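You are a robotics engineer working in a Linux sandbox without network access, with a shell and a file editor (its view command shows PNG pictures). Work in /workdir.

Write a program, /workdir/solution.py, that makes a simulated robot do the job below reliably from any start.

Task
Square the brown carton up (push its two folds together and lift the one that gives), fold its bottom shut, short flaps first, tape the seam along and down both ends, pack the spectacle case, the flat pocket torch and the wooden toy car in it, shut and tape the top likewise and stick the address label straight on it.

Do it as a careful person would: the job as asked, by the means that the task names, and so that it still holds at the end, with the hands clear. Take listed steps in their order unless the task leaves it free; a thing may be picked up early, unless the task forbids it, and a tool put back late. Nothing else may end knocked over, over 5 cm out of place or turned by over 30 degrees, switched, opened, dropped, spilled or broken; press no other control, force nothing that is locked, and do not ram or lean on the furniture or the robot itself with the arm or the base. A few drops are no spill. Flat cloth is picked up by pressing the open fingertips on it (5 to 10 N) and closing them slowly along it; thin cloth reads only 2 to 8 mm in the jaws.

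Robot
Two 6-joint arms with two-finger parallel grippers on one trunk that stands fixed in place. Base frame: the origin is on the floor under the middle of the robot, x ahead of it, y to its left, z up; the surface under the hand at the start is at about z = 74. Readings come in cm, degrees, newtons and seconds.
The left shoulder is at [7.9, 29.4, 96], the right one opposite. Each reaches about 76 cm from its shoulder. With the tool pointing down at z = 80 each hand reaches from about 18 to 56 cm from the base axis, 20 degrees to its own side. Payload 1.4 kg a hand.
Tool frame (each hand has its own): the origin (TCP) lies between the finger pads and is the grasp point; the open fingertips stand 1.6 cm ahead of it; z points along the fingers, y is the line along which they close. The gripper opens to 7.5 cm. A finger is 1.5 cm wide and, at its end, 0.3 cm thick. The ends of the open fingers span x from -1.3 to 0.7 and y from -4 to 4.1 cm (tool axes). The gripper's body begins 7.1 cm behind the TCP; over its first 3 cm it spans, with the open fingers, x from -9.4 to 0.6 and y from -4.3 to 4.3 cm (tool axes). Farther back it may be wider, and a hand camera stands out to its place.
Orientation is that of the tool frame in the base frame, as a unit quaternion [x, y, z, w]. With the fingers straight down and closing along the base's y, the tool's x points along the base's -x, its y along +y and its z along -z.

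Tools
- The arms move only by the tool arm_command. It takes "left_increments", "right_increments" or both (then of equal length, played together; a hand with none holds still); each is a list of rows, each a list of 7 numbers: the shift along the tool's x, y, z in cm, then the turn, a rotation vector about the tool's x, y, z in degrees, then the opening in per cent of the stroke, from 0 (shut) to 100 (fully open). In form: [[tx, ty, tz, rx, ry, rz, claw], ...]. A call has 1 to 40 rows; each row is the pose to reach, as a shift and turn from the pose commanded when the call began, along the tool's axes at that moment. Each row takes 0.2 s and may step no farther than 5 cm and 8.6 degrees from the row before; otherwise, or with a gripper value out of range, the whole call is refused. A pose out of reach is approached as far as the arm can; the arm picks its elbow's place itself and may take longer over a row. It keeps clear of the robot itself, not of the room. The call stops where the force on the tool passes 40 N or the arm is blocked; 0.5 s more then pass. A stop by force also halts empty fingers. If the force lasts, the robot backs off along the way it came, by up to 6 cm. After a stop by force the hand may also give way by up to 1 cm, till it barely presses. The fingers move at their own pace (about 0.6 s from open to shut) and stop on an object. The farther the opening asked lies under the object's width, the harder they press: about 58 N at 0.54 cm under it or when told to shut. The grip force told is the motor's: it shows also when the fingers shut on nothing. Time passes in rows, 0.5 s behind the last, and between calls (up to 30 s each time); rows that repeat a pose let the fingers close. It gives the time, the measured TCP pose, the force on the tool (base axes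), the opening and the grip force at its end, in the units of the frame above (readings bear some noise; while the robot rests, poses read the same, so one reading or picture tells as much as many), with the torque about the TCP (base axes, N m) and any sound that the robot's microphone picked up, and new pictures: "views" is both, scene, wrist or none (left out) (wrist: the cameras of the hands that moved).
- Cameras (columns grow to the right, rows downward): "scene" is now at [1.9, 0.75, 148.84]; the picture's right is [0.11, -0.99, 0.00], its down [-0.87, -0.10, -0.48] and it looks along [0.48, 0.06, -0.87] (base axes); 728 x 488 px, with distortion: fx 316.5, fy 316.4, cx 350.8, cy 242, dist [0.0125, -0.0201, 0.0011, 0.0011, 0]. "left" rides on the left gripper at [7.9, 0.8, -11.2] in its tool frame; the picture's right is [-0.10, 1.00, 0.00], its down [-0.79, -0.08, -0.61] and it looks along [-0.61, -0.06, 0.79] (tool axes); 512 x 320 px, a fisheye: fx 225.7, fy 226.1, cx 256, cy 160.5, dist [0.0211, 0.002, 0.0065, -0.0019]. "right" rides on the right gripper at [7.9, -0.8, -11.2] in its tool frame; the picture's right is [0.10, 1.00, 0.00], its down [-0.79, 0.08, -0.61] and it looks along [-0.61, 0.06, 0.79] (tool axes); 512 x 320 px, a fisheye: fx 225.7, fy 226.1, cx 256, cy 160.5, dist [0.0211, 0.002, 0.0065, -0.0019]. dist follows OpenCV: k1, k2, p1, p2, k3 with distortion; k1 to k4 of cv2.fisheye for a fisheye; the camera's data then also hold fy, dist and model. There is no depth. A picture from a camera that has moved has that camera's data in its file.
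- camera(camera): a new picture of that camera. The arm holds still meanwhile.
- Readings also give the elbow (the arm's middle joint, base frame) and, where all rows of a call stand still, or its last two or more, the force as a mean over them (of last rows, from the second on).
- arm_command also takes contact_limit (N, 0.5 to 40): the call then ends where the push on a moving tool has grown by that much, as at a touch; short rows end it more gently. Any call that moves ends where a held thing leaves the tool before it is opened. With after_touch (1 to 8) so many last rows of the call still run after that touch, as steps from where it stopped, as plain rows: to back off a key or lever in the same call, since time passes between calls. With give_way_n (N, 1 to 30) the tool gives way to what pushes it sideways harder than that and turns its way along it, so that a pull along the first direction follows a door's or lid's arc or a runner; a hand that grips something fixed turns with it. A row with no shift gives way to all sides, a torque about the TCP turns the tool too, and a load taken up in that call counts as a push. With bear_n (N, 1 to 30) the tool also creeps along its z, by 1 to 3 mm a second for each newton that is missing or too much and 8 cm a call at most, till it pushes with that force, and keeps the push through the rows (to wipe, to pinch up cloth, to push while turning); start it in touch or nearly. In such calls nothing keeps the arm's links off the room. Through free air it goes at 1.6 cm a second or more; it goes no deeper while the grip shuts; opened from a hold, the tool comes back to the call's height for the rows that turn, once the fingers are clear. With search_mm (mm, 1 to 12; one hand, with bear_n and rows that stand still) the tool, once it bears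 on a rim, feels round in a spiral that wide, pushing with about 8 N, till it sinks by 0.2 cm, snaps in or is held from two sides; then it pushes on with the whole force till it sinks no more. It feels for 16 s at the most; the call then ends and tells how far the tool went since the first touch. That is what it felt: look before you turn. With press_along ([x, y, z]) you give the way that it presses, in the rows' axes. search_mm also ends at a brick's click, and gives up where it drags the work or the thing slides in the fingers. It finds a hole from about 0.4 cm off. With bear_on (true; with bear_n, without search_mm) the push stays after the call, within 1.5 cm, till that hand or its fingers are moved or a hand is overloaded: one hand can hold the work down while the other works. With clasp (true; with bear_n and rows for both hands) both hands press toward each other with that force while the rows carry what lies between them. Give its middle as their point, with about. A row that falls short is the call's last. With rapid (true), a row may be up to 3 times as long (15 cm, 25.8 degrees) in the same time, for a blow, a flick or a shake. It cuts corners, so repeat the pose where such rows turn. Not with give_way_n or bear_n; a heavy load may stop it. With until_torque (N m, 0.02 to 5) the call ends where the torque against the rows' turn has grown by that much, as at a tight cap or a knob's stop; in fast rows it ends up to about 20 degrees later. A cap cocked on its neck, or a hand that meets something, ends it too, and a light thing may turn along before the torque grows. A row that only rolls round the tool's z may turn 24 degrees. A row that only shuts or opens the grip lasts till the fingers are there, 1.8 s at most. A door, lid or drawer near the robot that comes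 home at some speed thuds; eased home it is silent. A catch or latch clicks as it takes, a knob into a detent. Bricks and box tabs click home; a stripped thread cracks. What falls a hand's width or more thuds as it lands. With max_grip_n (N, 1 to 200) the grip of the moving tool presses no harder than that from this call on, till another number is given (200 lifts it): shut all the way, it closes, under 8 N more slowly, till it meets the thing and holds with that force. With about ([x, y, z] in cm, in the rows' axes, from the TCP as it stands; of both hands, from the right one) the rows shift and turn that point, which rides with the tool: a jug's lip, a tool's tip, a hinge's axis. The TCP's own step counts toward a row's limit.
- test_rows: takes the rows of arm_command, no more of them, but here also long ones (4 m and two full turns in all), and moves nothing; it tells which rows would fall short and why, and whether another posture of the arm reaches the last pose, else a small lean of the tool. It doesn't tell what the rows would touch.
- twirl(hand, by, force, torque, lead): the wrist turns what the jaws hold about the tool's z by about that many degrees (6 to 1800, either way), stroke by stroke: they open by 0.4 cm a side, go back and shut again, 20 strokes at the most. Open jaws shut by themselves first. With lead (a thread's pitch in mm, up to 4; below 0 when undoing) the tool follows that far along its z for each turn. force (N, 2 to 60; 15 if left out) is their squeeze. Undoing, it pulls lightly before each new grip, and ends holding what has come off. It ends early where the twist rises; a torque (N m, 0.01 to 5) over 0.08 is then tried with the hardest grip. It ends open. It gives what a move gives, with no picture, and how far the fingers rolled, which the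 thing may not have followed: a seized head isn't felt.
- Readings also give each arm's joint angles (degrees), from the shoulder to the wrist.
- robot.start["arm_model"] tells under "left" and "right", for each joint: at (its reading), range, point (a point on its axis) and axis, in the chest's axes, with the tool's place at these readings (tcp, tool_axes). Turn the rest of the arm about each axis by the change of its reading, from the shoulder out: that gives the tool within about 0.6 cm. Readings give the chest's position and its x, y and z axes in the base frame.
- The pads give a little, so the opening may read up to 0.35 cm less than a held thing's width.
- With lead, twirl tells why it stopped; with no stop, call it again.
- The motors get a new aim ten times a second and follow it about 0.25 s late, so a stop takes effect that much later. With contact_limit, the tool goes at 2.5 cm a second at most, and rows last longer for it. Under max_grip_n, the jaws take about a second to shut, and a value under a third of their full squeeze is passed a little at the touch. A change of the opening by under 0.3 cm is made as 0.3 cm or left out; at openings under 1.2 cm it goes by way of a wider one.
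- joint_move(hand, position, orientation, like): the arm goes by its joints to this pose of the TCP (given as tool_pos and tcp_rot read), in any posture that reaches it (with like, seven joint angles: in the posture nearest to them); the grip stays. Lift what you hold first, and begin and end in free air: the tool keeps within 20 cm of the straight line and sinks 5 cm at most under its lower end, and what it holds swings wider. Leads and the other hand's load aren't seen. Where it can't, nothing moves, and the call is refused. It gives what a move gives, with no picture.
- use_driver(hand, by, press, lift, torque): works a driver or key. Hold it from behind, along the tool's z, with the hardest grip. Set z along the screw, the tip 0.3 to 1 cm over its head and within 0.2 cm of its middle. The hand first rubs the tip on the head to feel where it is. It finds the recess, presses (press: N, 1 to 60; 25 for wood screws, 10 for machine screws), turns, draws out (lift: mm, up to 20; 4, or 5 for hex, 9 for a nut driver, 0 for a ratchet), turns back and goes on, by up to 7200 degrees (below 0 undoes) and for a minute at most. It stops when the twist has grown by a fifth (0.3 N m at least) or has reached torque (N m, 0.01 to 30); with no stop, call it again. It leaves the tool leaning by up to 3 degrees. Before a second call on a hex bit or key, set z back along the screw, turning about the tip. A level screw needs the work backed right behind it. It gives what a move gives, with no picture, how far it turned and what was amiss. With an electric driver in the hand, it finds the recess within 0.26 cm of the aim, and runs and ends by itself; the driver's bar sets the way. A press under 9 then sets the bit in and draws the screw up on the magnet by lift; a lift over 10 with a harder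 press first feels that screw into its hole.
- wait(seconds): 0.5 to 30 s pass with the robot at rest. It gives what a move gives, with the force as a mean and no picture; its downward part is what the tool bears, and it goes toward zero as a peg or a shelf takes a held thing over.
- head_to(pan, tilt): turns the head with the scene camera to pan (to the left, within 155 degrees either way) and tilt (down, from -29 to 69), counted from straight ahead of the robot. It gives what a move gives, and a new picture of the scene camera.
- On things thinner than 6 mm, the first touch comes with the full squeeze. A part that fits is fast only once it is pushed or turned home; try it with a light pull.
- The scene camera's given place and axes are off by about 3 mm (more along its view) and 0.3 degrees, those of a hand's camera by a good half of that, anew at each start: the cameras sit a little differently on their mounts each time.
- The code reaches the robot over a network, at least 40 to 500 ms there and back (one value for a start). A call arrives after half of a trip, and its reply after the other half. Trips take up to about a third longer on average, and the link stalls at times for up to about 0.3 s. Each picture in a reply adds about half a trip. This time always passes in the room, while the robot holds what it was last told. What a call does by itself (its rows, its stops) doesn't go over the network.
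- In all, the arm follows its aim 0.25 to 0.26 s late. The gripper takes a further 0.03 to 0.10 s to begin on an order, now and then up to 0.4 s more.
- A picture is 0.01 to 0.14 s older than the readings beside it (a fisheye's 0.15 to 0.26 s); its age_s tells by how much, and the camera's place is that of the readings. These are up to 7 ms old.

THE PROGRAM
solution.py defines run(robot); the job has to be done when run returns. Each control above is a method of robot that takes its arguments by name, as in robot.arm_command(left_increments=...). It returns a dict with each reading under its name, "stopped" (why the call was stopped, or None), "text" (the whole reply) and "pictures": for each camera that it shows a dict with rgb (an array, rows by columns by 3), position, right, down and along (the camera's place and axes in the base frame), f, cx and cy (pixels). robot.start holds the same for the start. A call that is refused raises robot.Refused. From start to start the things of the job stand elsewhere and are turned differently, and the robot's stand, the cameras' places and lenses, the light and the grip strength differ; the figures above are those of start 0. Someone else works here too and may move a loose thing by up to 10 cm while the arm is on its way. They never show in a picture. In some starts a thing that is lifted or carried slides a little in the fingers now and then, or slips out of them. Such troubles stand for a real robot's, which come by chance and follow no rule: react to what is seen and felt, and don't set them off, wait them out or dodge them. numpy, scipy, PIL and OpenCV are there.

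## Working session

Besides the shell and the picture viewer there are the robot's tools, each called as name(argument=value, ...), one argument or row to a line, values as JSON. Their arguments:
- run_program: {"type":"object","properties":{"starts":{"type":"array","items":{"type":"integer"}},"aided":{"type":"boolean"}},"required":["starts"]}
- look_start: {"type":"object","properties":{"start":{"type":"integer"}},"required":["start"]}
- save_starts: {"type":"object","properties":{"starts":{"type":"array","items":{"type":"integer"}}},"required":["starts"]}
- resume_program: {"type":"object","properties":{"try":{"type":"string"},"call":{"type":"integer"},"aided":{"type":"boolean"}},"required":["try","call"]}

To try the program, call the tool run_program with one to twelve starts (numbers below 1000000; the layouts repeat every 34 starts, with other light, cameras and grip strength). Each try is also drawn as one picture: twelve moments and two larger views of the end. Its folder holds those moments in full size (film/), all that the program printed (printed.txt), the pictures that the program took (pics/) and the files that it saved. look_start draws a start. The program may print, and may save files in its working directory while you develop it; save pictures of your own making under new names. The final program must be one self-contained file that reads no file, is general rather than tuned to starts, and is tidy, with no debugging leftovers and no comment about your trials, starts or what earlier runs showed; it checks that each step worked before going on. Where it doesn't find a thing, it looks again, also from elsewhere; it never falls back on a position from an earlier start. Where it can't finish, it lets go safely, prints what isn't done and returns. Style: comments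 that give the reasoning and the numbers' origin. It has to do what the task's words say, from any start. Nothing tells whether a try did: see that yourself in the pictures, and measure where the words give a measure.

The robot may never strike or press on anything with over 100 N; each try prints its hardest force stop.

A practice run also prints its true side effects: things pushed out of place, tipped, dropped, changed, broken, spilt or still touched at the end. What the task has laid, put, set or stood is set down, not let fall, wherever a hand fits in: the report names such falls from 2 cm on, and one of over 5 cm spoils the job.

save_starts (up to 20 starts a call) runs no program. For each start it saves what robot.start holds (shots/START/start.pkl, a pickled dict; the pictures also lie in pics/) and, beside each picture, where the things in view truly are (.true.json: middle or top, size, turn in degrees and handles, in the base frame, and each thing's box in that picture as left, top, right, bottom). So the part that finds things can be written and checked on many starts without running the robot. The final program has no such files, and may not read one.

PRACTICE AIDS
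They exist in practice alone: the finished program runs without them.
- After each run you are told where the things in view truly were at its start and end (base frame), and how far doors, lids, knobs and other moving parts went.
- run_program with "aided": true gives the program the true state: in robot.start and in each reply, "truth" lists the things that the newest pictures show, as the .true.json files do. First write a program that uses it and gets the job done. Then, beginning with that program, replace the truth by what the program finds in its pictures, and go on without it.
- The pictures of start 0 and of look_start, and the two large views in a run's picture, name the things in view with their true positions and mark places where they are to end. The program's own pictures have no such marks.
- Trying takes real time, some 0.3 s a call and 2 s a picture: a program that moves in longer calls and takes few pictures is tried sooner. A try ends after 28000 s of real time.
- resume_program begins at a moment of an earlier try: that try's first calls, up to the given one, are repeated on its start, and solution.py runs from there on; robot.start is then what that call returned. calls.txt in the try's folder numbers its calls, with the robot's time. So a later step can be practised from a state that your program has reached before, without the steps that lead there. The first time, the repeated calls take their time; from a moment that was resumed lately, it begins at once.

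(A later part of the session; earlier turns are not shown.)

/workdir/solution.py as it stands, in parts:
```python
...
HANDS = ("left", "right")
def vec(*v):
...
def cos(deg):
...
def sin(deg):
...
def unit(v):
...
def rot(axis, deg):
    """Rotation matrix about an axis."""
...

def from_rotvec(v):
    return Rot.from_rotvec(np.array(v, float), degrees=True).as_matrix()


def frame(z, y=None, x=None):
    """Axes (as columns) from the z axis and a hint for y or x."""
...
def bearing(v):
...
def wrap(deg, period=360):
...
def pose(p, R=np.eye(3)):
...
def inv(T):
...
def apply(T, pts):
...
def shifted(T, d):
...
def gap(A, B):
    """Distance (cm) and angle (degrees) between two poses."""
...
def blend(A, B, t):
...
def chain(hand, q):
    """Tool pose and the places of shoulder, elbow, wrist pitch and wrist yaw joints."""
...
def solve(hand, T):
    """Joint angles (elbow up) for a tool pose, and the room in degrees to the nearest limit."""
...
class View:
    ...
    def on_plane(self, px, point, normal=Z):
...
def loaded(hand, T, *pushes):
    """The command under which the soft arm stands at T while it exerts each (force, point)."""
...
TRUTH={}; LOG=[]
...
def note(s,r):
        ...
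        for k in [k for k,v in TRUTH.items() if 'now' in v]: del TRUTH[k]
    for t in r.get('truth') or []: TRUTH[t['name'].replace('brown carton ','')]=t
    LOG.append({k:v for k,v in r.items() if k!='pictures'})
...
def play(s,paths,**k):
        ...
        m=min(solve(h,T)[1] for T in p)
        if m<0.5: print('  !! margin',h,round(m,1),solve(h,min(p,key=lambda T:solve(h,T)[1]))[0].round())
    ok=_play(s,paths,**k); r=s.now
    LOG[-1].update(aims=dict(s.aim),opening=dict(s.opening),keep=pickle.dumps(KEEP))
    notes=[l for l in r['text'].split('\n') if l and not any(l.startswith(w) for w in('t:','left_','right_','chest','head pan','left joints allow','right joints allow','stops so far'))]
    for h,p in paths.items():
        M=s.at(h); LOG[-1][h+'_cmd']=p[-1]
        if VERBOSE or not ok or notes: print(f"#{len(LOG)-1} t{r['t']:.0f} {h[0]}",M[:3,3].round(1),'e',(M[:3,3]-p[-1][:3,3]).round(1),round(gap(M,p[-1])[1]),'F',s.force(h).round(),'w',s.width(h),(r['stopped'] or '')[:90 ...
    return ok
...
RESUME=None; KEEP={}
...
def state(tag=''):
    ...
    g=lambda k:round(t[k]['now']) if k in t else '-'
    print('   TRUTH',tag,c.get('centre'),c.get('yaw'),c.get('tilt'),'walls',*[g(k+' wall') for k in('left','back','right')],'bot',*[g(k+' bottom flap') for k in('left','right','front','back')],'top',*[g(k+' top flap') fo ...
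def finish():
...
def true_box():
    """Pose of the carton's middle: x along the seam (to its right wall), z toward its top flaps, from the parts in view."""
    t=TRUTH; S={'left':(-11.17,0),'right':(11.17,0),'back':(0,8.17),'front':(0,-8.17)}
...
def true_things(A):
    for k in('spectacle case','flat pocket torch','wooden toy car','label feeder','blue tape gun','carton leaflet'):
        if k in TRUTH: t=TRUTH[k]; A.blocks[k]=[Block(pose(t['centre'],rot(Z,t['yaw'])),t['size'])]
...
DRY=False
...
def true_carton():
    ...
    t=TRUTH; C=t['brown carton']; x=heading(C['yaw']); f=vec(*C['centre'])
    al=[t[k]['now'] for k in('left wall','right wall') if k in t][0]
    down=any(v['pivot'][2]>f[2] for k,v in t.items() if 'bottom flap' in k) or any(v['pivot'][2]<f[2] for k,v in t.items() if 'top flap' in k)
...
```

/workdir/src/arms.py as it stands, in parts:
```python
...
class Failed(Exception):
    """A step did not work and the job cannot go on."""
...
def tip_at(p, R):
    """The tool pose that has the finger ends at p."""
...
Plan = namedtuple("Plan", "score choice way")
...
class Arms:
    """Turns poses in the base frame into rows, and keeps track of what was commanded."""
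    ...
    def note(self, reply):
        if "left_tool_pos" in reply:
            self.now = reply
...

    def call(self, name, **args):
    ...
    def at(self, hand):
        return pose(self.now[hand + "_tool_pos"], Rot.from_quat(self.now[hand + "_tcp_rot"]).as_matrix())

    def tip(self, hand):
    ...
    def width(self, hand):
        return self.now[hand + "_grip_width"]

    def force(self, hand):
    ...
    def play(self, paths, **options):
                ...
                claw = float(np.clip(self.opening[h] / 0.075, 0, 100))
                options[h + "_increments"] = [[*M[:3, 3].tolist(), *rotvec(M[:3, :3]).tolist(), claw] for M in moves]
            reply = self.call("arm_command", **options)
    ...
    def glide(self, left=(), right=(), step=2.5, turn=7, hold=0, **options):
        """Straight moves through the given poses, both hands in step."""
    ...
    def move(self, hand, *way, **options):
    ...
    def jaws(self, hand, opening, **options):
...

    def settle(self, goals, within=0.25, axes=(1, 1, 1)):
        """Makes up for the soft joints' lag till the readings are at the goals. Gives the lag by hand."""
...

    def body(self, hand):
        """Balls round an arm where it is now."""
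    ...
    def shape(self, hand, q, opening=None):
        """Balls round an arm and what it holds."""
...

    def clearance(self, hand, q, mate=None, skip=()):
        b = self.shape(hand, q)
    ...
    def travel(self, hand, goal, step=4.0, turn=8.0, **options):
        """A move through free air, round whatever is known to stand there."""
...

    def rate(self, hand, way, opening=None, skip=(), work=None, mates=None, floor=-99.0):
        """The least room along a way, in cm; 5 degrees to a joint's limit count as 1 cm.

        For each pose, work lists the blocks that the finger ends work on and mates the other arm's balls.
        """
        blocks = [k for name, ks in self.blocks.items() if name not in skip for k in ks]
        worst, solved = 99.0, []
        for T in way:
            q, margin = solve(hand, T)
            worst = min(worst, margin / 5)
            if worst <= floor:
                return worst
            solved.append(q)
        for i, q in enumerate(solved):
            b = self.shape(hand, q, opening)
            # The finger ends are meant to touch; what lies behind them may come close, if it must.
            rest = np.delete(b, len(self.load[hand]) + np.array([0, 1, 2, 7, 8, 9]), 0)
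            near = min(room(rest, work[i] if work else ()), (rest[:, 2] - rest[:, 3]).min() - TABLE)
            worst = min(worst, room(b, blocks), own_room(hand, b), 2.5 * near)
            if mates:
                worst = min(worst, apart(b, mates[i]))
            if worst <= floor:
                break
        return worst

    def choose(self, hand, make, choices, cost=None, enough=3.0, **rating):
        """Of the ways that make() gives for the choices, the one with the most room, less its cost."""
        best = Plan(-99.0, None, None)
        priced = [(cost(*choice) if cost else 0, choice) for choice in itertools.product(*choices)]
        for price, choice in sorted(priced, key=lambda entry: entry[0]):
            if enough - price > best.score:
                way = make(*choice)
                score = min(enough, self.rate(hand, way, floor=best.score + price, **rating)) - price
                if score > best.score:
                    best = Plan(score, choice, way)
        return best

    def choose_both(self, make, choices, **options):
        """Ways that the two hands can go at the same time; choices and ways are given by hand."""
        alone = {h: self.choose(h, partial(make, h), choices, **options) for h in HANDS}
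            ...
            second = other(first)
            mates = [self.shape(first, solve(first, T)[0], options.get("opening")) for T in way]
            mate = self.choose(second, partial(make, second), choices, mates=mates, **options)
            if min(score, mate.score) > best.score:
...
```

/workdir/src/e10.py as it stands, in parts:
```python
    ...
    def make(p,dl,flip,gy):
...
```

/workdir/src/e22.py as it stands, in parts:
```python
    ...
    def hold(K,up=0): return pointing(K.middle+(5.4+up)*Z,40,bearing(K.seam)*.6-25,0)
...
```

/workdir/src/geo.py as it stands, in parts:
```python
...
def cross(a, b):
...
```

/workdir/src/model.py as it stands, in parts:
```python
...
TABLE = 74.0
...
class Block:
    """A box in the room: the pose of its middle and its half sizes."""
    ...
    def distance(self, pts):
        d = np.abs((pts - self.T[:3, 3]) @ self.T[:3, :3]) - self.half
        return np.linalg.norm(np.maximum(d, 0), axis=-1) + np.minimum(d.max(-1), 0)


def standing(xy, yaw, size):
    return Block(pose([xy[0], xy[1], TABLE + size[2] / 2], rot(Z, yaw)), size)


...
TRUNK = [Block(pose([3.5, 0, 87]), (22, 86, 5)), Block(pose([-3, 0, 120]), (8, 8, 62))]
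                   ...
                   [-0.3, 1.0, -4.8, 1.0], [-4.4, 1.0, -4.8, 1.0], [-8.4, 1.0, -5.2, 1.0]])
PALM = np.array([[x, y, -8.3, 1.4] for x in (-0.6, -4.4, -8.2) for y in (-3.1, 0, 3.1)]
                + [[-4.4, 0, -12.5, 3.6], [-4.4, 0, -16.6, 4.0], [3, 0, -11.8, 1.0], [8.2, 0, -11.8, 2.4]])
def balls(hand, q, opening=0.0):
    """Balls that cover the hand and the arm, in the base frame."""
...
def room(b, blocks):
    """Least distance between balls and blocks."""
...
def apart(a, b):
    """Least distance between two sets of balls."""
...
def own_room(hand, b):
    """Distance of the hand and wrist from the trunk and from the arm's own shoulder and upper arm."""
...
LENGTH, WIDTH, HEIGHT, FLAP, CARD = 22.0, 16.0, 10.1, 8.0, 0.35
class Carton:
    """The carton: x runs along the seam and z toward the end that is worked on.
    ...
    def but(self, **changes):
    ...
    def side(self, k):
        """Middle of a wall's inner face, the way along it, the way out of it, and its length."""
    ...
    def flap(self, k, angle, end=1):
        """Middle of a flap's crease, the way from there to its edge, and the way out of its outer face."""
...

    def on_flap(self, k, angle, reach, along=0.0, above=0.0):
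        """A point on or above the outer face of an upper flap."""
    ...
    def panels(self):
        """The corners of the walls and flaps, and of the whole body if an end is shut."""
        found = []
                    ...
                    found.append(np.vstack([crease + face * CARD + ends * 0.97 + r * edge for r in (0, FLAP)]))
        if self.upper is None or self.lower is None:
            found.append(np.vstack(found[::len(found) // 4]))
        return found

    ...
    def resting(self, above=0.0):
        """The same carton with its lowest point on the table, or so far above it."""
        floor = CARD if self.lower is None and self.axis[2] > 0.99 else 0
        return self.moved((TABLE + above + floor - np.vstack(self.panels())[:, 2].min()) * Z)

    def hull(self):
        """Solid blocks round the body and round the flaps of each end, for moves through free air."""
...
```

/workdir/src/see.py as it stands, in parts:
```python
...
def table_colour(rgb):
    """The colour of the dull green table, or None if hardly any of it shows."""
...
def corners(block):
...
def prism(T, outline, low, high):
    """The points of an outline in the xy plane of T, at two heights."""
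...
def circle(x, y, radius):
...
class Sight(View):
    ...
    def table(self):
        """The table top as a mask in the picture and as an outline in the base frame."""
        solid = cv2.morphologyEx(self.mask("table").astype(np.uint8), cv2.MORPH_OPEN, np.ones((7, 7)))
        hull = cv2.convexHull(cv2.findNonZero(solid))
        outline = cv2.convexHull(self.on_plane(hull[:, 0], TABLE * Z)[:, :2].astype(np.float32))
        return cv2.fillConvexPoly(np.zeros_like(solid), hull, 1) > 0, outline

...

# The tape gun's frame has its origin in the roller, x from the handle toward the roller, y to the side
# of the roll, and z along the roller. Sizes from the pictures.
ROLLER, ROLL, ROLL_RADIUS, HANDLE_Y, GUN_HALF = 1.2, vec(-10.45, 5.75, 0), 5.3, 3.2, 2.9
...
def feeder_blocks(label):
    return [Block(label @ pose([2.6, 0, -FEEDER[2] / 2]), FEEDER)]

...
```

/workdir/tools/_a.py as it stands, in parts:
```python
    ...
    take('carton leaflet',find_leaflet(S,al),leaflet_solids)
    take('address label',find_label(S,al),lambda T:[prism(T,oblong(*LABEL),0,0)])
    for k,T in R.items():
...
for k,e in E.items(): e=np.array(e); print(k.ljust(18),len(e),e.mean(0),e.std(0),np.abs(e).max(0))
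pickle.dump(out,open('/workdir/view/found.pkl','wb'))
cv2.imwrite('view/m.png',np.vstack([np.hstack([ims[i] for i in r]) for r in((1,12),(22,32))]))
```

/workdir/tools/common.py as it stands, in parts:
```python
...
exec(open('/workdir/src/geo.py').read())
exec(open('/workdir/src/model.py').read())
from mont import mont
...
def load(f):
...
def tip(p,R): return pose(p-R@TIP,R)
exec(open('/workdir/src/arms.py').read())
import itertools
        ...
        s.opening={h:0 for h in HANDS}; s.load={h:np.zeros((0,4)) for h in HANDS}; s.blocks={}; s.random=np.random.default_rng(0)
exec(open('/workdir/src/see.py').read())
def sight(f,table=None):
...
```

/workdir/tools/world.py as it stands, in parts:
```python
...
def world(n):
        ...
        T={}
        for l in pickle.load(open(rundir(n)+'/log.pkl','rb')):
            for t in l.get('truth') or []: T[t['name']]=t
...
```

```bash
cd /workdir; python3 - <<'E'
s=open('src/arms.py').read()
old=s[s.index('    def rate(self'):s.index('    def choose_both')]
new='''    def rate(self, hand, way, opening=None, skip=(), work=None, mates=None, floor=-99.0):
        """The least room along a way, in cm; 5 degrees to a joint's limit count as 1 cm.

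        For each pose, opening may give the jaws' width, work the blocks that the finger ends work on,
        and mates the other arm's balls.
        """
        blocks = [k for name, ks in self.blocks.items() if name not in skip for k in ks]
        worst, solved, held = 99.0, [], len(self.load[hand])
        for T in way:
            q, margin = solve(hand, T)
            worst = min(worst, margin / 5)
            if worst <= floor:
                return worst
            solved.append(q)
        for i, (q, width) in enumerate(zip(solved, np.broadcast_to(opening, len(way)))):
            b = self.shape(hand, q, width)
            # The finger ends are meant to touch; what lies behind them may come close, if it must.
            rest = np.delete(b[held:], FINGER_ENDS, 0)
            near = min(room(rest, work[i] if work else ()), (rest[:, 2] - rest[:, 3]).min() - TABLE)
            worst = min(worst, room(b, blocks), own_room(hand, b), 2.5 * near)
            if mates:
                worst = min(worst, apart(b, mates[i]))
            if worst <= floor:
                break
        return worst

    def choose(self, hand, make, choices, cost=None, enough=3.0, **rating):
        """Of the ways that make() gives for the choices (if any), the one with the most room, less its cost."""
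        best = Plan(-99.0, None, None)
        priced = [(cost(*choice) if cost else 0, choice) for choice in itertools.product(*choices)]
        for price, choice in sorted(priced, key=lambda entry: entry[0]):
            way = make(*choice) if enough - price > best.score else None
            if way:
                score = min(enough, self.rate(hand, way, floor=best.score + price, **rating)) - price
                if score > best.score:
                    best = Plan(score, choice, way)
        return best

'''
s=s.replace(old,new)
s=s.replace('''            mates = [self.shape(first, solve(first, T)[0], options.get("opening")) for T in way]
''','''            mates = self.shapes(first, way, options.get("opening"))
''')
s=s.replace('''    def clearance(self''','''    def shapes(self, hand, way, opening=None):
        return [self.shape(hand, solve(hand, T)[0], w) for T, w in zip(way, np.broadcast_to(opening, len(way)))]

    def clearance(self''')
s=s.replace('''    def settle(self''','''    def ahead(self, hand, T):
        """The command that brings the hand to T if it lags as it does now."""
        return T @ inv(self.at(hand)) @ self.aim[hand]

    def settle(self''')
open('src/arms.py','w').write(s)

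s=open('src/model.py').read()
s=s.replace('''PALM = np''','''FINGER_ENDS = [0, 1, 2, 7, 8, 9]
PALM = np''')
s=s.replace('''def standing(xy, yaw, size):
    return Block(pose([xy[0], xy[1], TABLE + size[2] / 2], rot(Z, yaw)), size)
''','''    def balls(self, radius=1.5):
        """Balls that roughly fill the block."""
        radius = min(radius, *self.half)
        rows = [np.linspace(radius - h, h - radius, int(np.ceil(h / 2))) if h > 2 else [0] for h in self.half]
        middles = apply(self.T, list(itertools.product(*rows)))
        return np.column_stack([middles, np.full(len(middles), radius)])


def filled(blocks):
    return np.vstack([block.balls() for block in blocks])
''').replace("d.max(-1), 0)\n\n\n    def balls","d.max(-1), 0)\n\n    def balls")
s=s.replace('''    def on_flap(self''','''    def hinge(self, k, angle=None):
        """The frame of an upper flap: x runs along its crease, z from there toward its edge."""
        crease, edge, face = self.flap(k, self.upper[k] if angle is None else angle)
        return pose(crease + CARD / 2 * face, frame(edge, x=self.side(k)[1]))

    def folded(self, k, angle):
        return self.but(upper=(*self.upper[:k], angle, *self.upper[k + 1:]))

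    def on_flap(self''')
s=s.replace('''        floor = CARD if self.lower is None and self.axis[2] > 0.99 else 0
        return self.moved((TABLE + above + floor - np.vstack(self.panels())[:, 2].min()) * Z)''','''        return self.moved((TABLE + above - np.vstack(self.panels())[:, 2].min()) * Z)''')
s=s.replace('''        if self.upper is None or self.lower is None:
            found.append(np.vstack(found[::len(found) // 4]))
        return found''','''        walls = np.vstack(found[::len(found) // 4])
        for end, angles in ((1, self.upper), (-1, self.lower)):
            if angles is None:
                found.append(walls[end * (walls - self.middle) @ self.axis > 0] + end * CARD * self.axis)
        return found''').replace("The corners of the walls and flaps, and of the whole body if an end is shut.","The corners of each wall, open flap and shut end.")
open('src/model.py','w').write(s)

s=open('src/see.py').read()
s=s.replace('''    return [Block(label @ pose([2.6, 0, -FEEDER[2] / 2]), FEEDER)]''','''    return [Block(label @ pose([2.6, 0, -FEEDER[2] / 2]), FEEDER), Block(label, (*LABEL, 0.2))]''')
open('src/see.py','w').write(s)
E
cat > src/steps1.py <<'E'


# ---------------------------------------------------------------- keeping track
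# Both arms turned out to the sides, and head poses (pan, tilt). From the first, the whole table shows.
PARKED = {hand: chain(hand, vec(yaw, -5, 5, 80, 0, 0))[0] for hand, yaw in zip(HANDS, (82, -82))}
HEAD_POSES = [(-12, 58), (20, 55), (-40, 55), (-12, 40)]
OPEN = 7.5


class Job(Arms):
    """The arms, and what is known about the things on the table."""

    def __init__(self, robot):
        super().__init__(robot)
        self.places, self.colours, self.head = {}, {}, None
        self.outline = self.carton = self.bench = self.gun_home = None

    def put(self, name, T):
        self.places[name], self.blocks[name] = T, KINDS[name].blocks(T)

    def remove(self, name):
        self.places.pop(name, None)
        self.blocks.pop(name, None)

    def put_carton(self, carton):
        self.remove("carton")
        self.carton, self.blocks["carton"] = carton, carton.hull()

    def others(self, *names):
        return [block for name, blocks in self.blocks.items() if name not in names for block in blocks]

    def inside_edge(self, points):
        """How far the points all are within the table's edge."""
        return min(cv2.pointPolygonTest(self.outline, (float(p[0]), float(p[1])), True) for p in points)

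    def park(self, *hands):
        for hand in hands:
            if gap(self.aim[hand], PARKED[hand])[0] > 1:
                self.travel(hand, PARKED[hand])

    def look(self, camera="scene", head=HEAD_POSES[0]):
        if camera == "scene" and head != self.head:
            reply, self.head = self.call("head_to", pan=head[0], tilt=head[1]), head
        else:
            reply = self.call("camera", camera=camera)
        pic = reply["pictures"][camera]
        colour = table_colour(pic["rgb"])
        if colour is not None:
            self.colours[camera] = colour
        if not self.colours:
            raise Failed("cannot see the table")
        return Sight(pic, self.colours.get(camera, next(iter(self.colours.values()))))

    def find(self, name, sight):
        """Looks for a thing where no other one is known to be. Tells whether it showed."""
        known = self.places.get(name)
        if sight.fisheye:
            allowed = sight.draw([prism(known, circle(0, 0, 32), 0, 0)]) > 0
        else:
            allowed = grown(sight.draw([prism(pose(TABLE * Z), self.outline[:, 0], 0, 0)]), 3)
        solids = [solid for n, T in self.places.items() if n != name for solid in KINDS[n].solids(T)]
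        if solids:
            allowed &= ~grown(sight.draw(solids), 3)
        T = KINDS[name].find(sight, allowed)
        if T is not None:
            # The goods are the same from either end: keep the end that was meant.
            turn = 180 if name in GOODS and known is not None and T[:3, 0] @ known[:3, 0] < 0 else 0
            self.put(name, T @ pose(0 * Z, rot(Z, turn)))
        return T is not None

    def search(self, *names):
        """Looks for things with the head, from pose to pose and with the free arms out of the way."""
        self.park(*[hand for hand in HANDS if not len(self.load[hand])])
        for head in HEAD_POSES:
            sight = self.look(head=head)
            if self.outline is None:
                self.outline = sight.table()
            names = [name for name in names if not self.find(name, sight)]
            if not names:
                return
        raise Failed("cannot find the " + ", ".join(names))

    def see_carton(self, guess, shear=0, around=1.5):
        """Fits the carton's place on the table, and its shear within so many degrees. None if it doesn't fit."""
        def model(x, y, yaw, more=0):
            return guess.but(shear=guess.shear + more).moved(vec(x, y, 0), yaw).resting()

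        for head in HEAD_POSES[:3]:
            sight = self.look(head=head)
            hidden = sight.behind(np.vstack([self.body(hand) for hand in HANDS]), 0.7) & ~sight.mask("table")
            score = np.where(sight.mask("card", "tape"), 1.0, np.where(hidden, 0.0, -1.0))
            shifts = np.linspace(-around, around, 2 * int(around / 2.5) + 1)
            shears = [(more,) for more in np.linspace(-shear, shear, 5)] if shear else [()]
            starts = [(x, y, 0, *more) for x in shifts for y in shifts for more in shears]
            found, share, against = sight.fit(score, lambda *p: model(*p).panels(), starts, (2, 2, 8, 10)[:len(starts[0])])
            if share > 0.4 and against < 0.08:
                self.put_carton(model(*found))
                return self.carton
        return self.see_carton(guess, shear, 10) if around < 10 else None


def choose_bench(job):
    """Where the carton is to stand for folding and taping.

    By the arms' reach, the right hand can draw the tape gun along a seam that heads about -55 degrees
    through (46, -20) while the left one holds the flaps. It gives way to the table's edge, the feeder and the leaflet.
    """
    def worth(x, y, yaw):
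        body = Block(lying(x, y, yaw) @ pose(10 * Z), (LENGTH + 0.7, WIDTH + 0.7, 20))
        free = room(body.balls(), job.blocks["label"] + job.blocks["leaflet"])
        edge = job.inside_edge(corners(body))
        return min(free, 6) + 2 * min(edge, 1) - 0.25 * abs(x - 46) - 0.15 * abs(y + 20) - 0.2 * abs(yaw + 55)

    return lying(*max(itertools.product(range(38, 51), range(-28, -11, 2), (-50, -55, -60, -65)), key=lambda p: worth(*p)))


def work_room(job):
    """The parts of the table that the carton and the hands at it will take up."""
    zones = [Block(job.bench, (38, 25, 40))]
    if "carton" in job.places:
        zones.append(Block(job.places["carton"], (LENGTH + WIDTH + 14, HEIGHT + 2 * FLAP + 2, 40)))
    return zones
E
cat > src/steps2.py <<'E'


# ---------------------------------------------------------------- loose things
HOVER = 4.5  # the finger ends then pass 2 cm over the tallest of the goods


def good_grip(end, lean, along=0.0, side=0.0):
    """The hand across a thing's width, leaning toward one end, with the finger ends 1.1 cm over the table."""
    R = rot(X, side) @ frame(vec(end * sin(lean), 0, -cos(lean)), x=-end * X)
    return pose([-end * along, 0, 1.1 + 1.6 * cos(lean) + 0.6 * sin(abs(lean)) + 3.5 * sin(abs(side))], R)


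def gun_grip(lean, along, flip):
    """The hand on the gun's handle, leaning toward the roller. With flip -1 the camera is on the roller's side."""
    return pose([along, HANDLE_Y, -0.3], frame(vec(sin(lean), 0, -cos(lean)), y=flip * Y))


# Only with this grip, near the roll and with the camera forward, does the wrist reach all along the seam.
TAPING_GRIP = gun_grip(20, -19.5, -1)


def come_down(T):
    return [shifted(T, HOVER * Z), T]


def take(job, name, plan, widths, force):
    """Picks a thing up and gives the hand and its grip, which plan(place) chooses.

    The hand's own camera has the last word, as the thing may have been moved and the hand is not quite where it reads.
    """
    for _ in range(6):
        place = job.places[name]
        hand, grip = plan(place)
        job.opening[hand] = OPEN
        job.travel(hand, come_down(place @ grip)[0])
        if not job.find(name, job.look(hand)):
            job.search(name)
            continue
        moved, twist = gap(job.places[name] @ grip, place @ grip)
        if moved > 2.5 or twist > 15:
            continue
        over, goal = come_down(job.places[name] @ grip)
        job.settle({hand: over}, turn=True)
        job.move(hand, job.ahead(hand, goal), step=1.2)
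        job.settle({hand: goal}, 0.4)
        job.jaws(hand, 0, max_grip_n=force)
        if widths[0] < job.width(hand) < widths[1]:
            job.remove(name)
            job.load[hand] = filled(KINDS[name].blocks(inv(grip) @ pose(0 * Z)))
            return hand, grip
        let_go(job, hand)
    raise Failed("cannot get hold of the " + name)


def let_go(job, hand, opening=OPEN, rise=HOVER + 1):
    job.jaws(hand, opening, max_grip_n=200)
    job.load[hand] = job.load[hand][:0]
    job.move(hand, shifted(job.aim[hand], rise * Z))


def set_down(job, name, hand, grip, place):
    over, goal = come_down(place @ grip)
    job.travel(hand, over, step=3, turn=6)
    job.move(hand, shifted(goal, 1.2 * Z), step=1.5)
    job.move(hand, shifted(job.ahead(hand, goal), -0.1 * Z), step=0.6, hold=1)
    let_go(job, hand)
    job.put(name, place)


def again_if_lost(step):
    """Repeats a step with a loose thing if that slipped out of the fingers, once it is found again."""
    def repeated(job, name, *args):
        for left in range(3, -1, -1):
            try:
                return step(job, name, *args)
            except Stopped:
                holding = [hand for hand in HANDS if len(job.load[hand])]
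                if not left or any(job.width(hand) > 1 for hand in holding):
                    raise
                for hand in holding:
                    let_go(job, hand, rise=2)
                job.search(name)
    return repeated


def take_good(job, name, hands=HANDS, leans=(0, 15, 30, 45, 55)):
    length, width, _ = GOODS[name][1]

    def plan(place):
        plans = {hand: good_plan(job, name, place, hand, leans) for hand in hands}
        hand = max(plans, key=lambda h: plans[h].score)
        return hand, good_grip(*feasible(plans[hand], "reach the " + name, -4).choice)

    # The car's body is 1.7 cm narrower than its wheels.
    hand, grip = take(job, name, plan, (width - 2.3, width + 0.7), 35)
    job.move(hand, shifted(job.aim[hand], HOVER * Z), step=1.5)
    return hand, grip


def good_plan(job, name, place, hand, leans):
    far = len(leans) > 2
    return job.choose(hand, lambda *c: come_down(place @ good_grip(*c)),
                      [(1, -1), leans, (0, 1.5, 3) if far else (0,), (0, -12, 12) if far else (0,)],
                      cost=lambda end, lean, along, side: 0.015 * lean + 0.3 * along + 0.08 * abs(side),
                      enough=2.0, opening=OPEN, skip=[name])


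def lies_clear(job, name, place, zones):
    spheres = filled(KINDS[name].blocks(place))
    return room(spheres, zones) > 0 and room(spheres, job.others(name)) > 2 and job.inside_edge(spheres) > 3.5


@again_if_lost
def move_good(job, name, wanted):
    """Lays one of the goods outside the work room, on the nearest spot that is wanted(place)."""
    start = job.places[name]
    hand, grip = take_good(job, name)
    zones = work_room(job)

    def way(x, y, yaw):
        place = lying(x, y, yaw)
        good = solve(hand, place @ grip)[1] > 3 and lies_clear(job, name, place, zones) and wanted(place)
        return good and come_down(place @ grip)

    plan = job.choose(hand, way, [range(22, 62, 3), range(-9, 46, 3), range(0, 360, 30)], enough=2.0, opening=OPEN,
                      cost=lambda x, y, yaw: 0.02 * math.dist((x, y), start[:2, 3]))
    set_down(job, name, hand, grip, lying(*plan.choice) if plan.score > -1.5 else start)
    feasible(plan, "put the %s aside" % name, -1.5)


def clear_goods(job):
    for name in sorted(GOODS, key=lambda n: -job.places[n][1, 3]):
        if room(filled(job.blocks[name]), work_room(job)) < -0.5:
            move_good(job, name, lambda place: True)


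def gun_at(x, y, yaw):
    """The lying gun whose handle is gripped at (x, y)."""
    return lying(x, y, yaw) @ pose([19.5, -HANDLE_Y, GUN_HALF])


def take_gun(job, plan):
    def noted(place):
        if job.gun_home is None or not job.gun_moved:
            job.gun_home = place
        return "right", plan(place)

    grip = take(job, "tape gun", noted, (1.6, 3.0), 200)[1]
    job.gun_moved = True
    job.move("right", shifted(job.aim["right"], (HOVER + 1) * Z), step=1.5)
    return grip


@again_if_lost
def move_gun(job, name, goal):
    """Lays the gun at goal(), with a grip that the wrist can keep at both places."""
    def plan(place):
        there = goal()
        found = job.choose("right", lambda *c: come_down(place @ gun_grip(*c)) + come_down(there @ gun_grip(*c)),
                           [(20, 30, 40, 50), (-21, -24), (1, -1)], enough=2.0, opening=OPEN, skip=[name],
                           cost=lambda lean, along, flip: 0.01 * lean - 0.2 * (along + 21))
        return gun_grip(*feasible(found, "move the tape gun", -2).choice)

    grip = take_gun(job, plan)
    set_down(job, name, "right", grip, goal())


def gun_ready(job, zones):
    """The spot nearest to the gun, outside the zones, where it can be taken with the taping grip."""
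    start = (job.places.get("tape gun", job.gun_home) @ TAPING_GRIP)[:2, 3]

    def way(*place):
        gun = gun_at(*place)
        good = solve("right", gun @ TAPING_GRIP)[1] > 4 and lies_clear(job, "tape gun", gun, zones)
        return good and come_down(gun @ TAPING_GRIP) + come_down(gun @ gun_grip(30, -21, 1))

    return job.choose("right", way, [range(24, 50, 2), range(-74, -44, 2), range(0, 91, 10)], enough=2.0, opening=OPEN,
                      cost=lambda x, y, yaw: 0.02 * math.dist((x, y), start) + 0.005 * yaw, skip=["tape gun"])


def ready_gun(job):
    """Moves the gun out of the work room and within reach of the taping grip, unless it lies so."""
    zones, gun = work_room(job), job.places["tape gun"]
    if room(filled(job.blocks["tape gun"]), zones) < -1 or job.rate("right", come_down(gun @ TAPING_GRIP), OPEN, ["tape gun"]) < 1:
        spot = gun_at(*feasible(gun_ready(job, zones), "lay the tape gun ready").choice)
        move_gun(job, "tape gun", lambda: spot)
E
python3 - <<'E'
s=open('/workdir/src/arms.py').read()
old=s[s.index('    def settle(self'):s.index('    def body(')]
new='''    def settle(self, goals, within=0.25, axes=(1, 1, 1), turn=False):
        """Makes up for the soft joints' lag till the readings are at the goals. Gives the lag by hand."""
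        if turn:
            self.glide(**{h: [self.ahead(h, T)] for h, T in goals.items()})
        for _ in range(2):
            errors = {h: (T[:3, 3] - self.at(h)[:3, 3]) * axes for h, T in goals.items()}
            if max(np.linalg.norm(e) for e in errors.values()) < within:
                break
            self.glide(**{h: [shifted(self.aim[h], np.clip(e, -1.5, 1.5))] for h, e in errors.items()})
        return {h: self.aim[h][:3, 3] - T[:3, 3] for h, T in goals.items()}

'''
open('/workdir/src/arms.py','w').write(s.replace(old,new))
s=open('/workdir/src/see.py').read()
s=s.replace('''        """The table top as a mask in the picture and as an outline in the base frame."""''','''        """The outline of the table top in the base frame."""''').replace('''        outline = cv2.convexHull(self.on_plane(hull[:, 0], TABLE * Z)[:, :2].astype(np.float32))
        return cv2.fillConvexPoly(np.zeros_like(solid), hull, 1) > 0, outline''','''        return cv2.convexHull(self.on_plane(hull[:, 0], TABLE * Z)[:, :2].astype(np.float32))''')
open('/workdir/src/see.py','w').write(s)
s=open('/workdir/src/steps1.py').read()
s=s.replace("        self.outline = self.carton = self.bench = self.gun_home = None\n","        self.outline = self.carton = self.bench = self.gun_home = None\n        self.gun_moved = False\n")
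open('/workdir/src/steps1.py','w').write(s)
E
cat > src/steps3.py <<'E'


# ---------------------------------------------------------------- forming the carton
# Angle of the short walls and the squeeze (N) at it. From flat, the squeeze has to be high for the finger's
# friction to lift the fold; it falls as the walls get a lever.
SQUEEZE = [(2, 8), (2, 24), (4, 24), (7, 20), (12, 14), (20, 10), (35, 7), (50, 5), (70, 4), (90, 4), (110, 4)]


def on_its_side(flat, shear):
    """The flat carton with its short walls raised, on the long wall that was under."""
    right = flat[:3, 0]
    T = pose(flat[:3, 3] + (cos(shear) - 1) * WIDTH / 2 * right, frame(cross(right, Z), x=right))
    return Carton(T, shear).resting()


def open_carton(job, more):
    """Squeezes the two folds between the closed finger ends and lifts the right one on its arc."""
    job.search("carton")
    flat = job.places["carton"]
    right, out = flat[:3, 0], {"left": -1, "right": 1}

    def fold(hand, angle=0):
        rise = WIDTH * (right * (cos(angle) - 1) + Z * sin(angle)) * (hand == "right")
        return flat[:3, 3] + out[hand] * (LENGTH + WIDTH) / 2 * right + rise

    def axes(hand, angle, tilt, lean, flip):
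        # The left hand ducks as its wall comes over it.
        tilt += 0.55 * max(0, angle - 70) * (hand == "left")
        return rot(right, lean) @ frame(-Z * cos(tilt) - out[hand] * right * sin(tilt), x=flip * cross(right, Z))

    def way(hand, *choice):
        wide = tip_at(fold(hand) + 2.8 * out[hand] * right + 0.3 * Z, axes(hand, 0, *choice))
        return come_down(wide) + [tip_at(fold(hand, a) + (0.6 + 0.5 * (a > 0)) * Z + out[hand] * 0.5 * right, axes(hand, a, *choice))
                                  for a in (0, 45, 80, 110)]

    plan = feasible(job.choose_both(way, [(30, 40, 50), range(0, 51, 10), (1, -1)], opening=0, skip=["carton"], enough=2.0,
                                    cost=lambda tilt, lean, flip: 0.04 * (tilt - 30) + 0.02 * lean), "reach the carton's folds")
    for hand in HANDS:
        job.opening[hand] = 0
        job.travel(hand, shifted(plan.way[hand][0], 1.0 * Z))
    if not job.find("carton", job.look()) or gap(job.places["carton"], flat)[0] > 1.5:
        return None

    def at(hand, p, angle=0):
        return tip_at(p, axes(hand, angle, *plan.choice[hand]))

    # The table is felt for, since the finger ends have to meet the folds within a millimetre or two in height:
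    # the left one at the table, the right one just under the upper layer.
    job.glide(**{h: [job.ahead(h, shifted(plan.way[h][1], -0.9 * Z))] for h in HANDS}, step=1, hold=2)
    height = {h: job.tip(h)[2] + rise - TABLE for h, rise in zip(HANDS, (0.25, 0.9))}
    goals = {h: at(h, fold(h) + 1.8 * out[h] * right + height[h] * Z) for h in HANDS}
    job.glide(**{h: [T] for h, T in goals.items()}, step=1)
    lag = job.settle(goals, 0.06, axes=Z)
    ends = {h: fold(h) + (height[h] + lag[h][2]) * Z for h in HANDS}

    def squeezing(angle, force):
        p = {"left": ends["left"], "right": ends["right"] + fold("right", angle) - fold("right", 2)}
        push = {"left": force * cos(angle / 2) * right, "right": force * unit(p["left"] - p["right"])}
        return {h: loaded(h, at(h, p[h], angle), (push[h], p[h])) for h in HANDS}

    def follow(stages, **options):
        rows = [squeezing(*stage) for stage in stages]
        job.glide(**{h: [row[h] for row in rows] for h in HANDS}, **options)

    follow(SQUEEZE[:1], step=0.6, hold=1)
    for hand in HANDS:
        ends[hand] = ends[hand] + ((job.tip(hand) - ends[hand]) @ right) * right
    follow([(angle, force + more * (force > 15)) for angle, force in SQUEEZE[1:]], step=1, hold=10)
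    follow([(90, 3), (70, 2), (50, 1), (42, 0)], step=1.5)
    job.glide(**{h: [shifted(job.aim[h], d * out[h] * right + up * Z) for d, up in ((3, 1), (7, 8))] for h in HANDS})
    middle = (ends["left"] + ends["right"]) / 2
    job.put_carton(on_its_side(pose(middle, flat[:3, :3]), 42))
    return job.see_carton(job.carton, shear=38)


def square_up(job):
    for more in (0, 0, 6, 6, 10):
        carton = open_carton(job, more)
        if carton and carton.shear > 20:
            return
        job.remove("carton")
    raise Failed("the carton did not open")


def pinch(along, slant, flip, reach=5.8):
    """The hand on a flap, in the flap's frame. With a slant of 90 it comes along the crease."""
    return pose([along, 0, reach], frame(vec(sin(slant), 0, -cos(slant)), y=flip * Y))


def at_bench(job, carton):
    return carton.but(T=job.bench).resting()


def carton_way(job, start, goal):
    """Poses of the carton from one rest to another, on the way that keeps farthest from the other things."""
    yaw = wrap(bearing(goal.seam) - bearing(start.seam))
    upright = goal.moved(yaw=-yaw).T

    def way(lift, late):
        found = []
        for t in np.linspace(0, 1, 9):
            carton = start.but(T=blend(start.T, pose(start.middle, upright[:3, :3]), min(1, 1.25 * t)))
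            carton = carton.moved((goal.middle - start.middle) * t ** late[0], yaw * t ** late[1])
            found.append(carton.resting(lift * min(1, 8 * t, 8 * (1 - t))))
        return found

    def free(cartons):
        return min(room(filled(carton.blocks()), job.others("carton") + TRUNK) for carton in cartons[1:-1])

    ways = [way(lift, late) for lift in (2, 5) for late in itertools.product((1, 0.5, 2), repeat=2)]
    return max(ways, key=lambda cartons: min(free(cartons), 2.5))


def stand_up(job):
    """Takes the lying carton by its upper long flap and stands it on the bench. The left hand keeps hold.

    The flap bends outward as far as the hand must point down to take it, and keeps a third of that bend.
    """
    hand = "left"
    for _ in range(4):
        start = job.carton
        cartons = carton_way(job, start, at_bench(job, start))

        def way(bend, *choice):
            held = [c.hinge(1, -bend * max(0.35, 1 - i / 3)) @ pinch(*choice) for i, c in enumerate(cartons)]
            level = pose((start.hinge(1, 0) @ pinch(*choice))[:3, 3], held[0][:3, :3])
            return [shifted(level, 6.5 * start.axis), level] + held

        work = [start.blocks()] * 2 + [c.folded(1, -10).blocks()[:4] + c.blocks()[5:] for c in cartons]
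        plan = feasible(job.choose(hand, way, [range(5, 46, 10), (0, 3, 6), range(-60, 16, 15), (1, -1)], work=work,
                                   opening=[OPEN] * 2 + [2] * len(cartons), skip=["carton"], enough=2.0,
                                   cost=lambda bend, along, slant, flip: 0.02 * bend + 0.03 * along), "stand the carton up")
        job.opening[hand] = OPEN
        job.travel(hand, plan.way[0])
        if not job.see_carton(start, shear=6):
            raise Failed("lost sight of the carton")
        if gap(job.carton.T, start.T)[0] > 1.5:
            continue
        job.move(hand, *plan.way[1:3], step=1.5)
        job.jaws(hand, 0)
        if job.width(hand) > 0.12:
            job.move(hand, *plan.way[3:], step=1.5, turn=4, hold=1)
            job.put_carton(cartons[-1].folded(1, -0.35 * plan.choice[0]))
            return
        job.jaws(hand, OPEN)
        job.move(hand, *plan.way[1::-1])
    raise Failed("cannot get hold of the carton's flap")


def off_flap(job, hand, k, opening=3.5):
    """The way from a pinch to just beyond the flap's edge, once the jaws are open."""
    job.jaws(hand, opening)
    return [shifted(job.aim[hand], 6 * job.carton.hinge(k)[:3, 2])]


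def set_square(job):
    """Takes the other long flap too and shears the tube to square, past it first, since the creases keep only two
    thirds of a bend."""
    carton = job.see_carton(job.carton.but(shear=job.carton.shear + 10), shear=20)
    if not carton:
        raise Failed("lost sight of the carton")
    flaps = {"left": 1, "right": 3}
    grips = {"left": inv(carton.hinge(1)) @ job.aim["left"]}

    def stages(*shears):
        return [at_bench(job, carton).but(shear=shear).moved(0.6 * Z) for shear in shears]

    cartons = [carton, carton] + stages(carton.shear, 90, 130)

    def way(*choice):
        held = [c.hinge(3) @ pinch(*choice) for c in cartons]
        return [shifted(held[0], 6 * Z)] + held[1:]

    plan = feasible(job.choose("right", way, [(0, -4, 4), range(-45, 46, 15), (1, -1)], opening=[OPEN] * 2 + [2] * 3,
                               work=[c.blocks() for c in cartons], skip=["carton"], enough=2.0,
                               mates=job.shapes("left", [c.hinge(1) @ grips["left"] for c in cartons]),
                               cost=lambda along, slant, flip: 0.05 * abs(along) + 0.005 * abs(slant)), "hold both long flaps")
    job.opening["right"] = OPEN
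    job.travel("right", plan.way[0])
    job.move("right", plan.way[1], step=1.5)
    job.jaws("right", 0)
    if job.width("right") < 0.12:
        raise Failed("missed the second long flap")
    grips["right"] = pinch(*plan.choice)

    def follow(cartons, **options):
        job.glide(**{h: [c.hinge(k) @ grips[h] for c in cartons] for h, k in flaps.items()}, step=1, **options)

    follow(stages(*np.linspace(carton.shear, 130, 9)), hold=15)
    square = at_bench(job, carton).but(shear=90)
    follow(stages(*range(120, 89, -10)) + [square], hold=2)
    job.put_carton(square)
    job.glide(**{hand: off_flap(job, hand, k) for hand, k in flaps.items()})
    job.see_carton(square, shear=10)
E
cat > src/dbg.py <<'E'

import pickle, json, time, os, sys, itertools, traceback
np.set_printoptions(precision=1, suppress=True, linewidth=170)
VERBOSE=False; DRY=False; TRUTH={}; LOG=[]; KEEP={}; RESUME=None; JOB=[]
def snapshot(s): return pickle.dumps(({k:v for k,v in vars(s).items() if k not in('robot','now')},KEEP)) if False else pickle.dumps((plain({k:v for k,v in vars(s).items() if k not in('robot','now','random')}),plain(KEEP)))
def plain(v):
    if isinstance(v,Block): return ('#B',v.T,v.half*2)
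    if isinstance(v,Carton): return ('#C',v.T,v.shear,v.upper,v.lower)
    if isinstance(v,dict): return {k:plain(x) for k,x in v.items()}
    if isinstance(v,list): return [plain(x) for x in v]
    return v
def unplain(v):
    if isinstance(v,tuple) and v and isinstance(v[0],str) and v[0] in('#B','#C'): return (Block if v[0]=='#B' else Carton)(*v[1:])
    if isinstance(v,dict): return {k:unplain(x) for k,x in v.items()}
    if isinstance(v,list): return [unplain(x) for x in v]
    return v
_note=Arms.note
def note(s,r):
    if r.get('truth') and (r.get('pictures') or {}).get('scene') is not None:
        for k in [k for k,v in TRUTH.items() if 'now' in v]: del TRUTH[k]
    for t in r.get('truth') or []: TRUTH[t['name'].replace('brown carton ','')]=t
    LOG.append({k:v for k,v in r.items() if k!='pictures'})
    if 'heard:' in r.get('text',''):
        heard=r['text'].split('heard:')[1].split('\n')[0].strip()
        if heard not in('rip','nothing'): print('   heard',len(LOG)-1,heard[:60])
    return _note(s,r)
Arms.note=note
def mark(tag):
    s=JOB[0]; LOG[-1]['job']=snapshot(s); LOG[-1]['known']=dict(TRUTH); LOG[-1]['tag']=tag
    print(f"== {tag} #{len(LOG)-1} t{s.now['t']:.0f} cpu{time.process_time():.0f}")
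_play=Arms.play
def play(s,paths,**k):
    for h,p in paths.items():
        m=min(solve(h,T)[1] for T in p)
        if m<-1: print('  !! margin',len(LOG),h,round(m,1),solve(h,min(p,key=lambda T:solve(h,T)[1]))[0].round())
    try: _play(s,paths,**k)
    finally:
        r=s.now; LOG[-1]['job']=snapshot(s)
        notes=[l for l in r['text'].split('\n') if l and not any(l.startswith(w) for w in('t:','left_','right_','chest','head pan','left joints allow','right joints allow','stops so far','heard'))]
        for h,p in paths.items():
            M=s.at(h); LOG[-1][h+'_cmd']=p[-1]
            if VERBOSE or r['stopped'] or notes: print(f"#{len(LOG)-1} t{r['t']:.0f} {h[0]}",M[:3,3].round(1),'e',(M[:3,3]-p[-1][:3,3]).round(1),round(gap(M,p[-1])[1]),'F',s.force(h).round(),'w',s.width(h),(r['stopped'] or '')[:90],' | '.join(notes)[:140])
Arms.play=play
_init=Job.__init__
def init(s,robot):
    _init(s,robot); JOB[:]=[s]
    if RESUME:
        import base64,zlib
        R=pickle.loads(zlib.decompress(base64.b64decode(RESUME))); TRUTH.update(R['truth'])
        j,k=pickle.loads(R['job']); vars(s).update(unplain(j)); KEEP.update(unplain(k))
    LOG[-1].update(job=snapshot(s),known=dict(TRUTH))
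Job.__init__=init
_feasible=feasible
def feasible(plan,what,least=-1.0):
    if VERBOSE or DRY or plan.score<0: print('  plan',what,round(float(plan.score),1),plan.choice)
    return _feasible(plan,what,least)
def state(tag=''):
    t=TRUTH; c=t.get('brown carton',{})
    g=lambda k:round(t[k]['now']) if k in t else '-'
    if c: print('   TRUTH',tag,c.get('centre'),c.get('yaw'),c.get('tilt'),'walls',*[g(k+' wall') for k in('left','back','right')],'bot',*[g(k+' bottom flap') for k in('left','right','front','back')],'top',*[g(k+' top flap') for k in('left','right','front','back')])
def see(job,tag=''):
    if not DRY: job.look(); state(tag)
_see=Job.see_carton
def see_carton(s,guess,*a,**k):
    K=_see(s,guess,*a,**k); c=TRUTH.get('brown carton')
    if K is None: print('   carton not seen')
    elif c:
        e=min([K.side(i)[0]+.17*K.side(i)[2]-c['centre'] for i in(1,3)],key=np.linalg.norm); w=[TRUTH[n]['now'] for n in('left wall','right wall') if n in TRUTH]
        print('   seen',K.middle,round(bearing(K.seam)),round(K.shear),'moved',(K.middle-guess.middle)[:2],'err',e,round(wrap(bearing(K.seam)-c['yaw'],180)),'true shear',w[:1],'tilt',c['tilt'])
    return K
Job.see_carton=see_carton
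def traced(f):
    def g(job,*a,**k):
        r=f(job,*a,**k); mark(f.__name__ if f.__name__!='repeated' else 'moved '+a[0]); return r
    return g
for _n in 'move_good move_gun square_up stand_up set_square shut_end tape_seam turn_over pack_good stick_label'.split():
    if _n in globals(): globals()[_n]=traced(globals()[_n])
def finish():
    pickle.dump(LOG,open('log.pkl','wb')); print(' '*2600)
def run(robot):
    job=Job(robot)
    try: main(job)
    except Exception as e:
        print('FAILED',repr(e),[f'{f.name}:{f.lineno}' for f in traceback.extract_tb(e.__traceback__)[2:]]); KEEP['failed']=repr(e)
    if not DRY: job.call('head_to',pan=150,tilt=-20); finish()
E
cat > tools/resume.py <<'E'
# tools/resume.py RUN(_startN) TAG[:nth]|logidx
import sys,pickle,glob,base64,zlib
d=glob.glob(f'/workdir/runs/{sys.argv[1]}*')[0]; L=pickle.load(open(d+'/log.pkl','rb'))
n=int([l for l in open(d+'/calls.txt') if l[0].isdigit()][-1].split()[0]); off=n-(len(L)-1)
a=sys.argv[2] if len(sys.argv)>2 else str(len(L)-2)
if a.isdigit(): i=int(a)
else:
    tag,_,k=a.partition(':'); i=[j for j,l in enumerate(L) if l.get('tag')==tag][int(k or -1)]
R={'truth':{}}
for l in L[:i+1]:
    R['job']=l.get('job',R.get('job')); R['truth'].update(l.get('known',{}))
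    for t in l.get('truth') or []: R['truth'][t['name'].replace('brown carton ','')]=t
print("RESUME=%r"%base64.b64encode(zlib.compress(pickle.dumps(R))))
print(f'resume try {d.split("/")[-1]} call {i+off} (logidx {i})',file=sys.stderr)
E
cat > tools/dry.py <<'E'
# offline run of solution.py with a perfect robot and perception: ./py tools/dry.py [-v] layouts...
import sys,pickle,glob,os,copy,time,io,contextlib,numpy as np
from scipy.spatial.transform import Rotation as Rot
F=pickle.load(open('/workdir/view/found.pkl','rb')); src=open('/workdir/solution.py').read()
st0=pickle.load(open(glob.glob('/workdir/runs/040_start0/log.pkl')[0],'rb'))[0]
NAMES={'carton':'brown carton','tape gun':'blue tape gun','leaflet':'carton leaflet','label':'address label'}
def one(n):
    g={}; exec(src,g); g['DRY']=True; g['VERBOSE']='-vv' in sys.argv
    class R:
        class Refused(Exception): pass
        def __init__(s): s.s={k:v for k,v in st0.items() if k not in('pictures','truth')}; s.s['text']=''; s.s['stopped']=None; s.start=dict(s.s); s.calls=0
        def arm_command(s,**k):
            job=g['JOB'][0]; s.calls+=1
            for h in('left','right'):
                rows=k.get(h+'_increments')
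                if rows:
                    r=rows[-1]; T=job.aim[h]@g['pose'](r[:3],g['from_rotvec'](r[3:6])); m=len(rows); last=np.eye(4)
                    for row in rows:
                        M=g['pose'](row[:3],g['from_rotvec'](row[3:6])); d,a=g['gap'](last,M); last=M; assert d<=5 and a<=8.6,(d,a)
                    s.s[h+'_tool_pos']=list(T[:3,3]); s.s[h+'_tcp_rot']=list(Rot.from_matrix(T[:3,:3]).as_quat())
                    f=sys._getframe(); w=.3
                    while f:
                        if f.f_code.co_name=='take': w=sum(f.f_locals['widths'])/2
                        f=f.f_back
                    s.s[h+'_grip_width']=r[6]*.075 if r[6] else (s.s[h+'_grip_width'] if len(job.load[h]) else w)
            s.s['t']+=m*.2+.8; return dict(s.s)
        def __getattr__(s,n): return lambda **k:dict(s.s)
    J=g['Job']
    def look(s,*a,**k): s.outline=F[n]['outline']; s.robot.calls+=1
    def find(s,name,sight):
        if name not in s.places: s.put(name,F[n][NAMES.get(name,name)])
        return True
    def see_carton(s,guess,*a,**k): s.put_carton(guess); return guess
    J.look,J.find,J.see_carton=look,find,see_carton
    if 'dry_patch' in g: g['dry_patch']()
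    r=R(); out=io.StringIO(); t=time.time()
    with contextlib.redirect_stdout(out): g['run'](r)
    lines=out.getvalue().split('\n')
    if not any(a.startswith('-v') for a in sys.argv):
        lim=float(os.environ.get('LIM',0.3))
        lines=[l for l in lines if l.startswith(('FAILED','  !!')) or l.startswith('  plan') and float(l.split('(')[0].split('{')[0].replace('None','').split()[-1])<lim]
    b=g['JOB'][0].bench
    return f"{n}: t{r.s['t']:.0f} calls {r.calls} cpu {time.time()-t:.0f} bench {b[0,3]:.0f} {b[1,3]:.0f} {g['bearing'](b[:3,0]):.0f}"+''.join('\n   '+l.strip()[:170] for l in lines if l.strip())
os.chdir('/tmp')
ns=[int(a) for a in sys.argv[1:] if a[0]!='-'] or range(34)
from multiprocessing import Pool
with Pool(2) as p:
    for o in p.imap(one,ns): print(o,flush=True)
E
cat > src/e30.py <<'E'
def main(job):
    job.search(*KINDS); job.bench=choose_bench(job); mark('survey')
    clear_goods(job)
    if room(filled(job.blocks["tape gun"]), work_room(job)) < -1: ready_gun(job)
    square_up(job); job.park('right'); stand_up(job); set_square(job); see(job,'end')
    job.park('left'); ready_gun(job)
E
cat py; ./build e30; ./py tools/dry.py -v 0 1
```

```text
#!/bin/bash
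cd /workdir; PYTHONPATH=/workdir/tools:$PYTHONPATH exec python3 "$@"
0: t65 calls 27 cpu 1 bench 46 -20 -55
   == survey #2 t8 cpu0
   plan reach the wooden toy car 2.0 (1, 0, 0, 0)
   plan put the wooden toy car aside 2.0 (28, 9, 0)
   == moved wooden toy car #12 t25 cpu0
   plan reach the carton's folds 0.8 {'left': (30, 0, 1), 'right': (30, 30, 1)}
   == square_up #22 t62 cpu0
   plan stand the carton up -3.8 (45, 3, -60, -1)
   FAILED Failed('found no way to stand the carton up') ['g:1472', 'stand_up:1334', 'feasible:1454', 'feasible:437']
1: t129 calls 51 cpu 1 bench 46 -20 -55
   == survey #2 t8 cpu0
   plan reach the flat pocket torch 2.0 (-1, 0, 0, 0)
   plan put the flat pocket torch aside 2.0 (46, 12, 180)
   == moved flat pocket torch #12 t25 cpu0
   plan reach the wooden toy car 2.0 (-1, 0, 0, 0)
   plan put the wooden toy car aside 1.9 (31, 6, 60)
   == moved wooden toy car #22 t42 cpu0
   plan reach the carton's folds -0.8 {'left': (30, 0, 1), 'right': (30, 20, 1)}
   == square_up #32 t81 cpu1
   plan stand the carton up -0.0 (35, 6, -60, -1)
   == stand_up #37 t102 cpu1
   plan hold both long flaps 1.1 (4, 30, 1)
   == set_square #45 t122 cpu1
```

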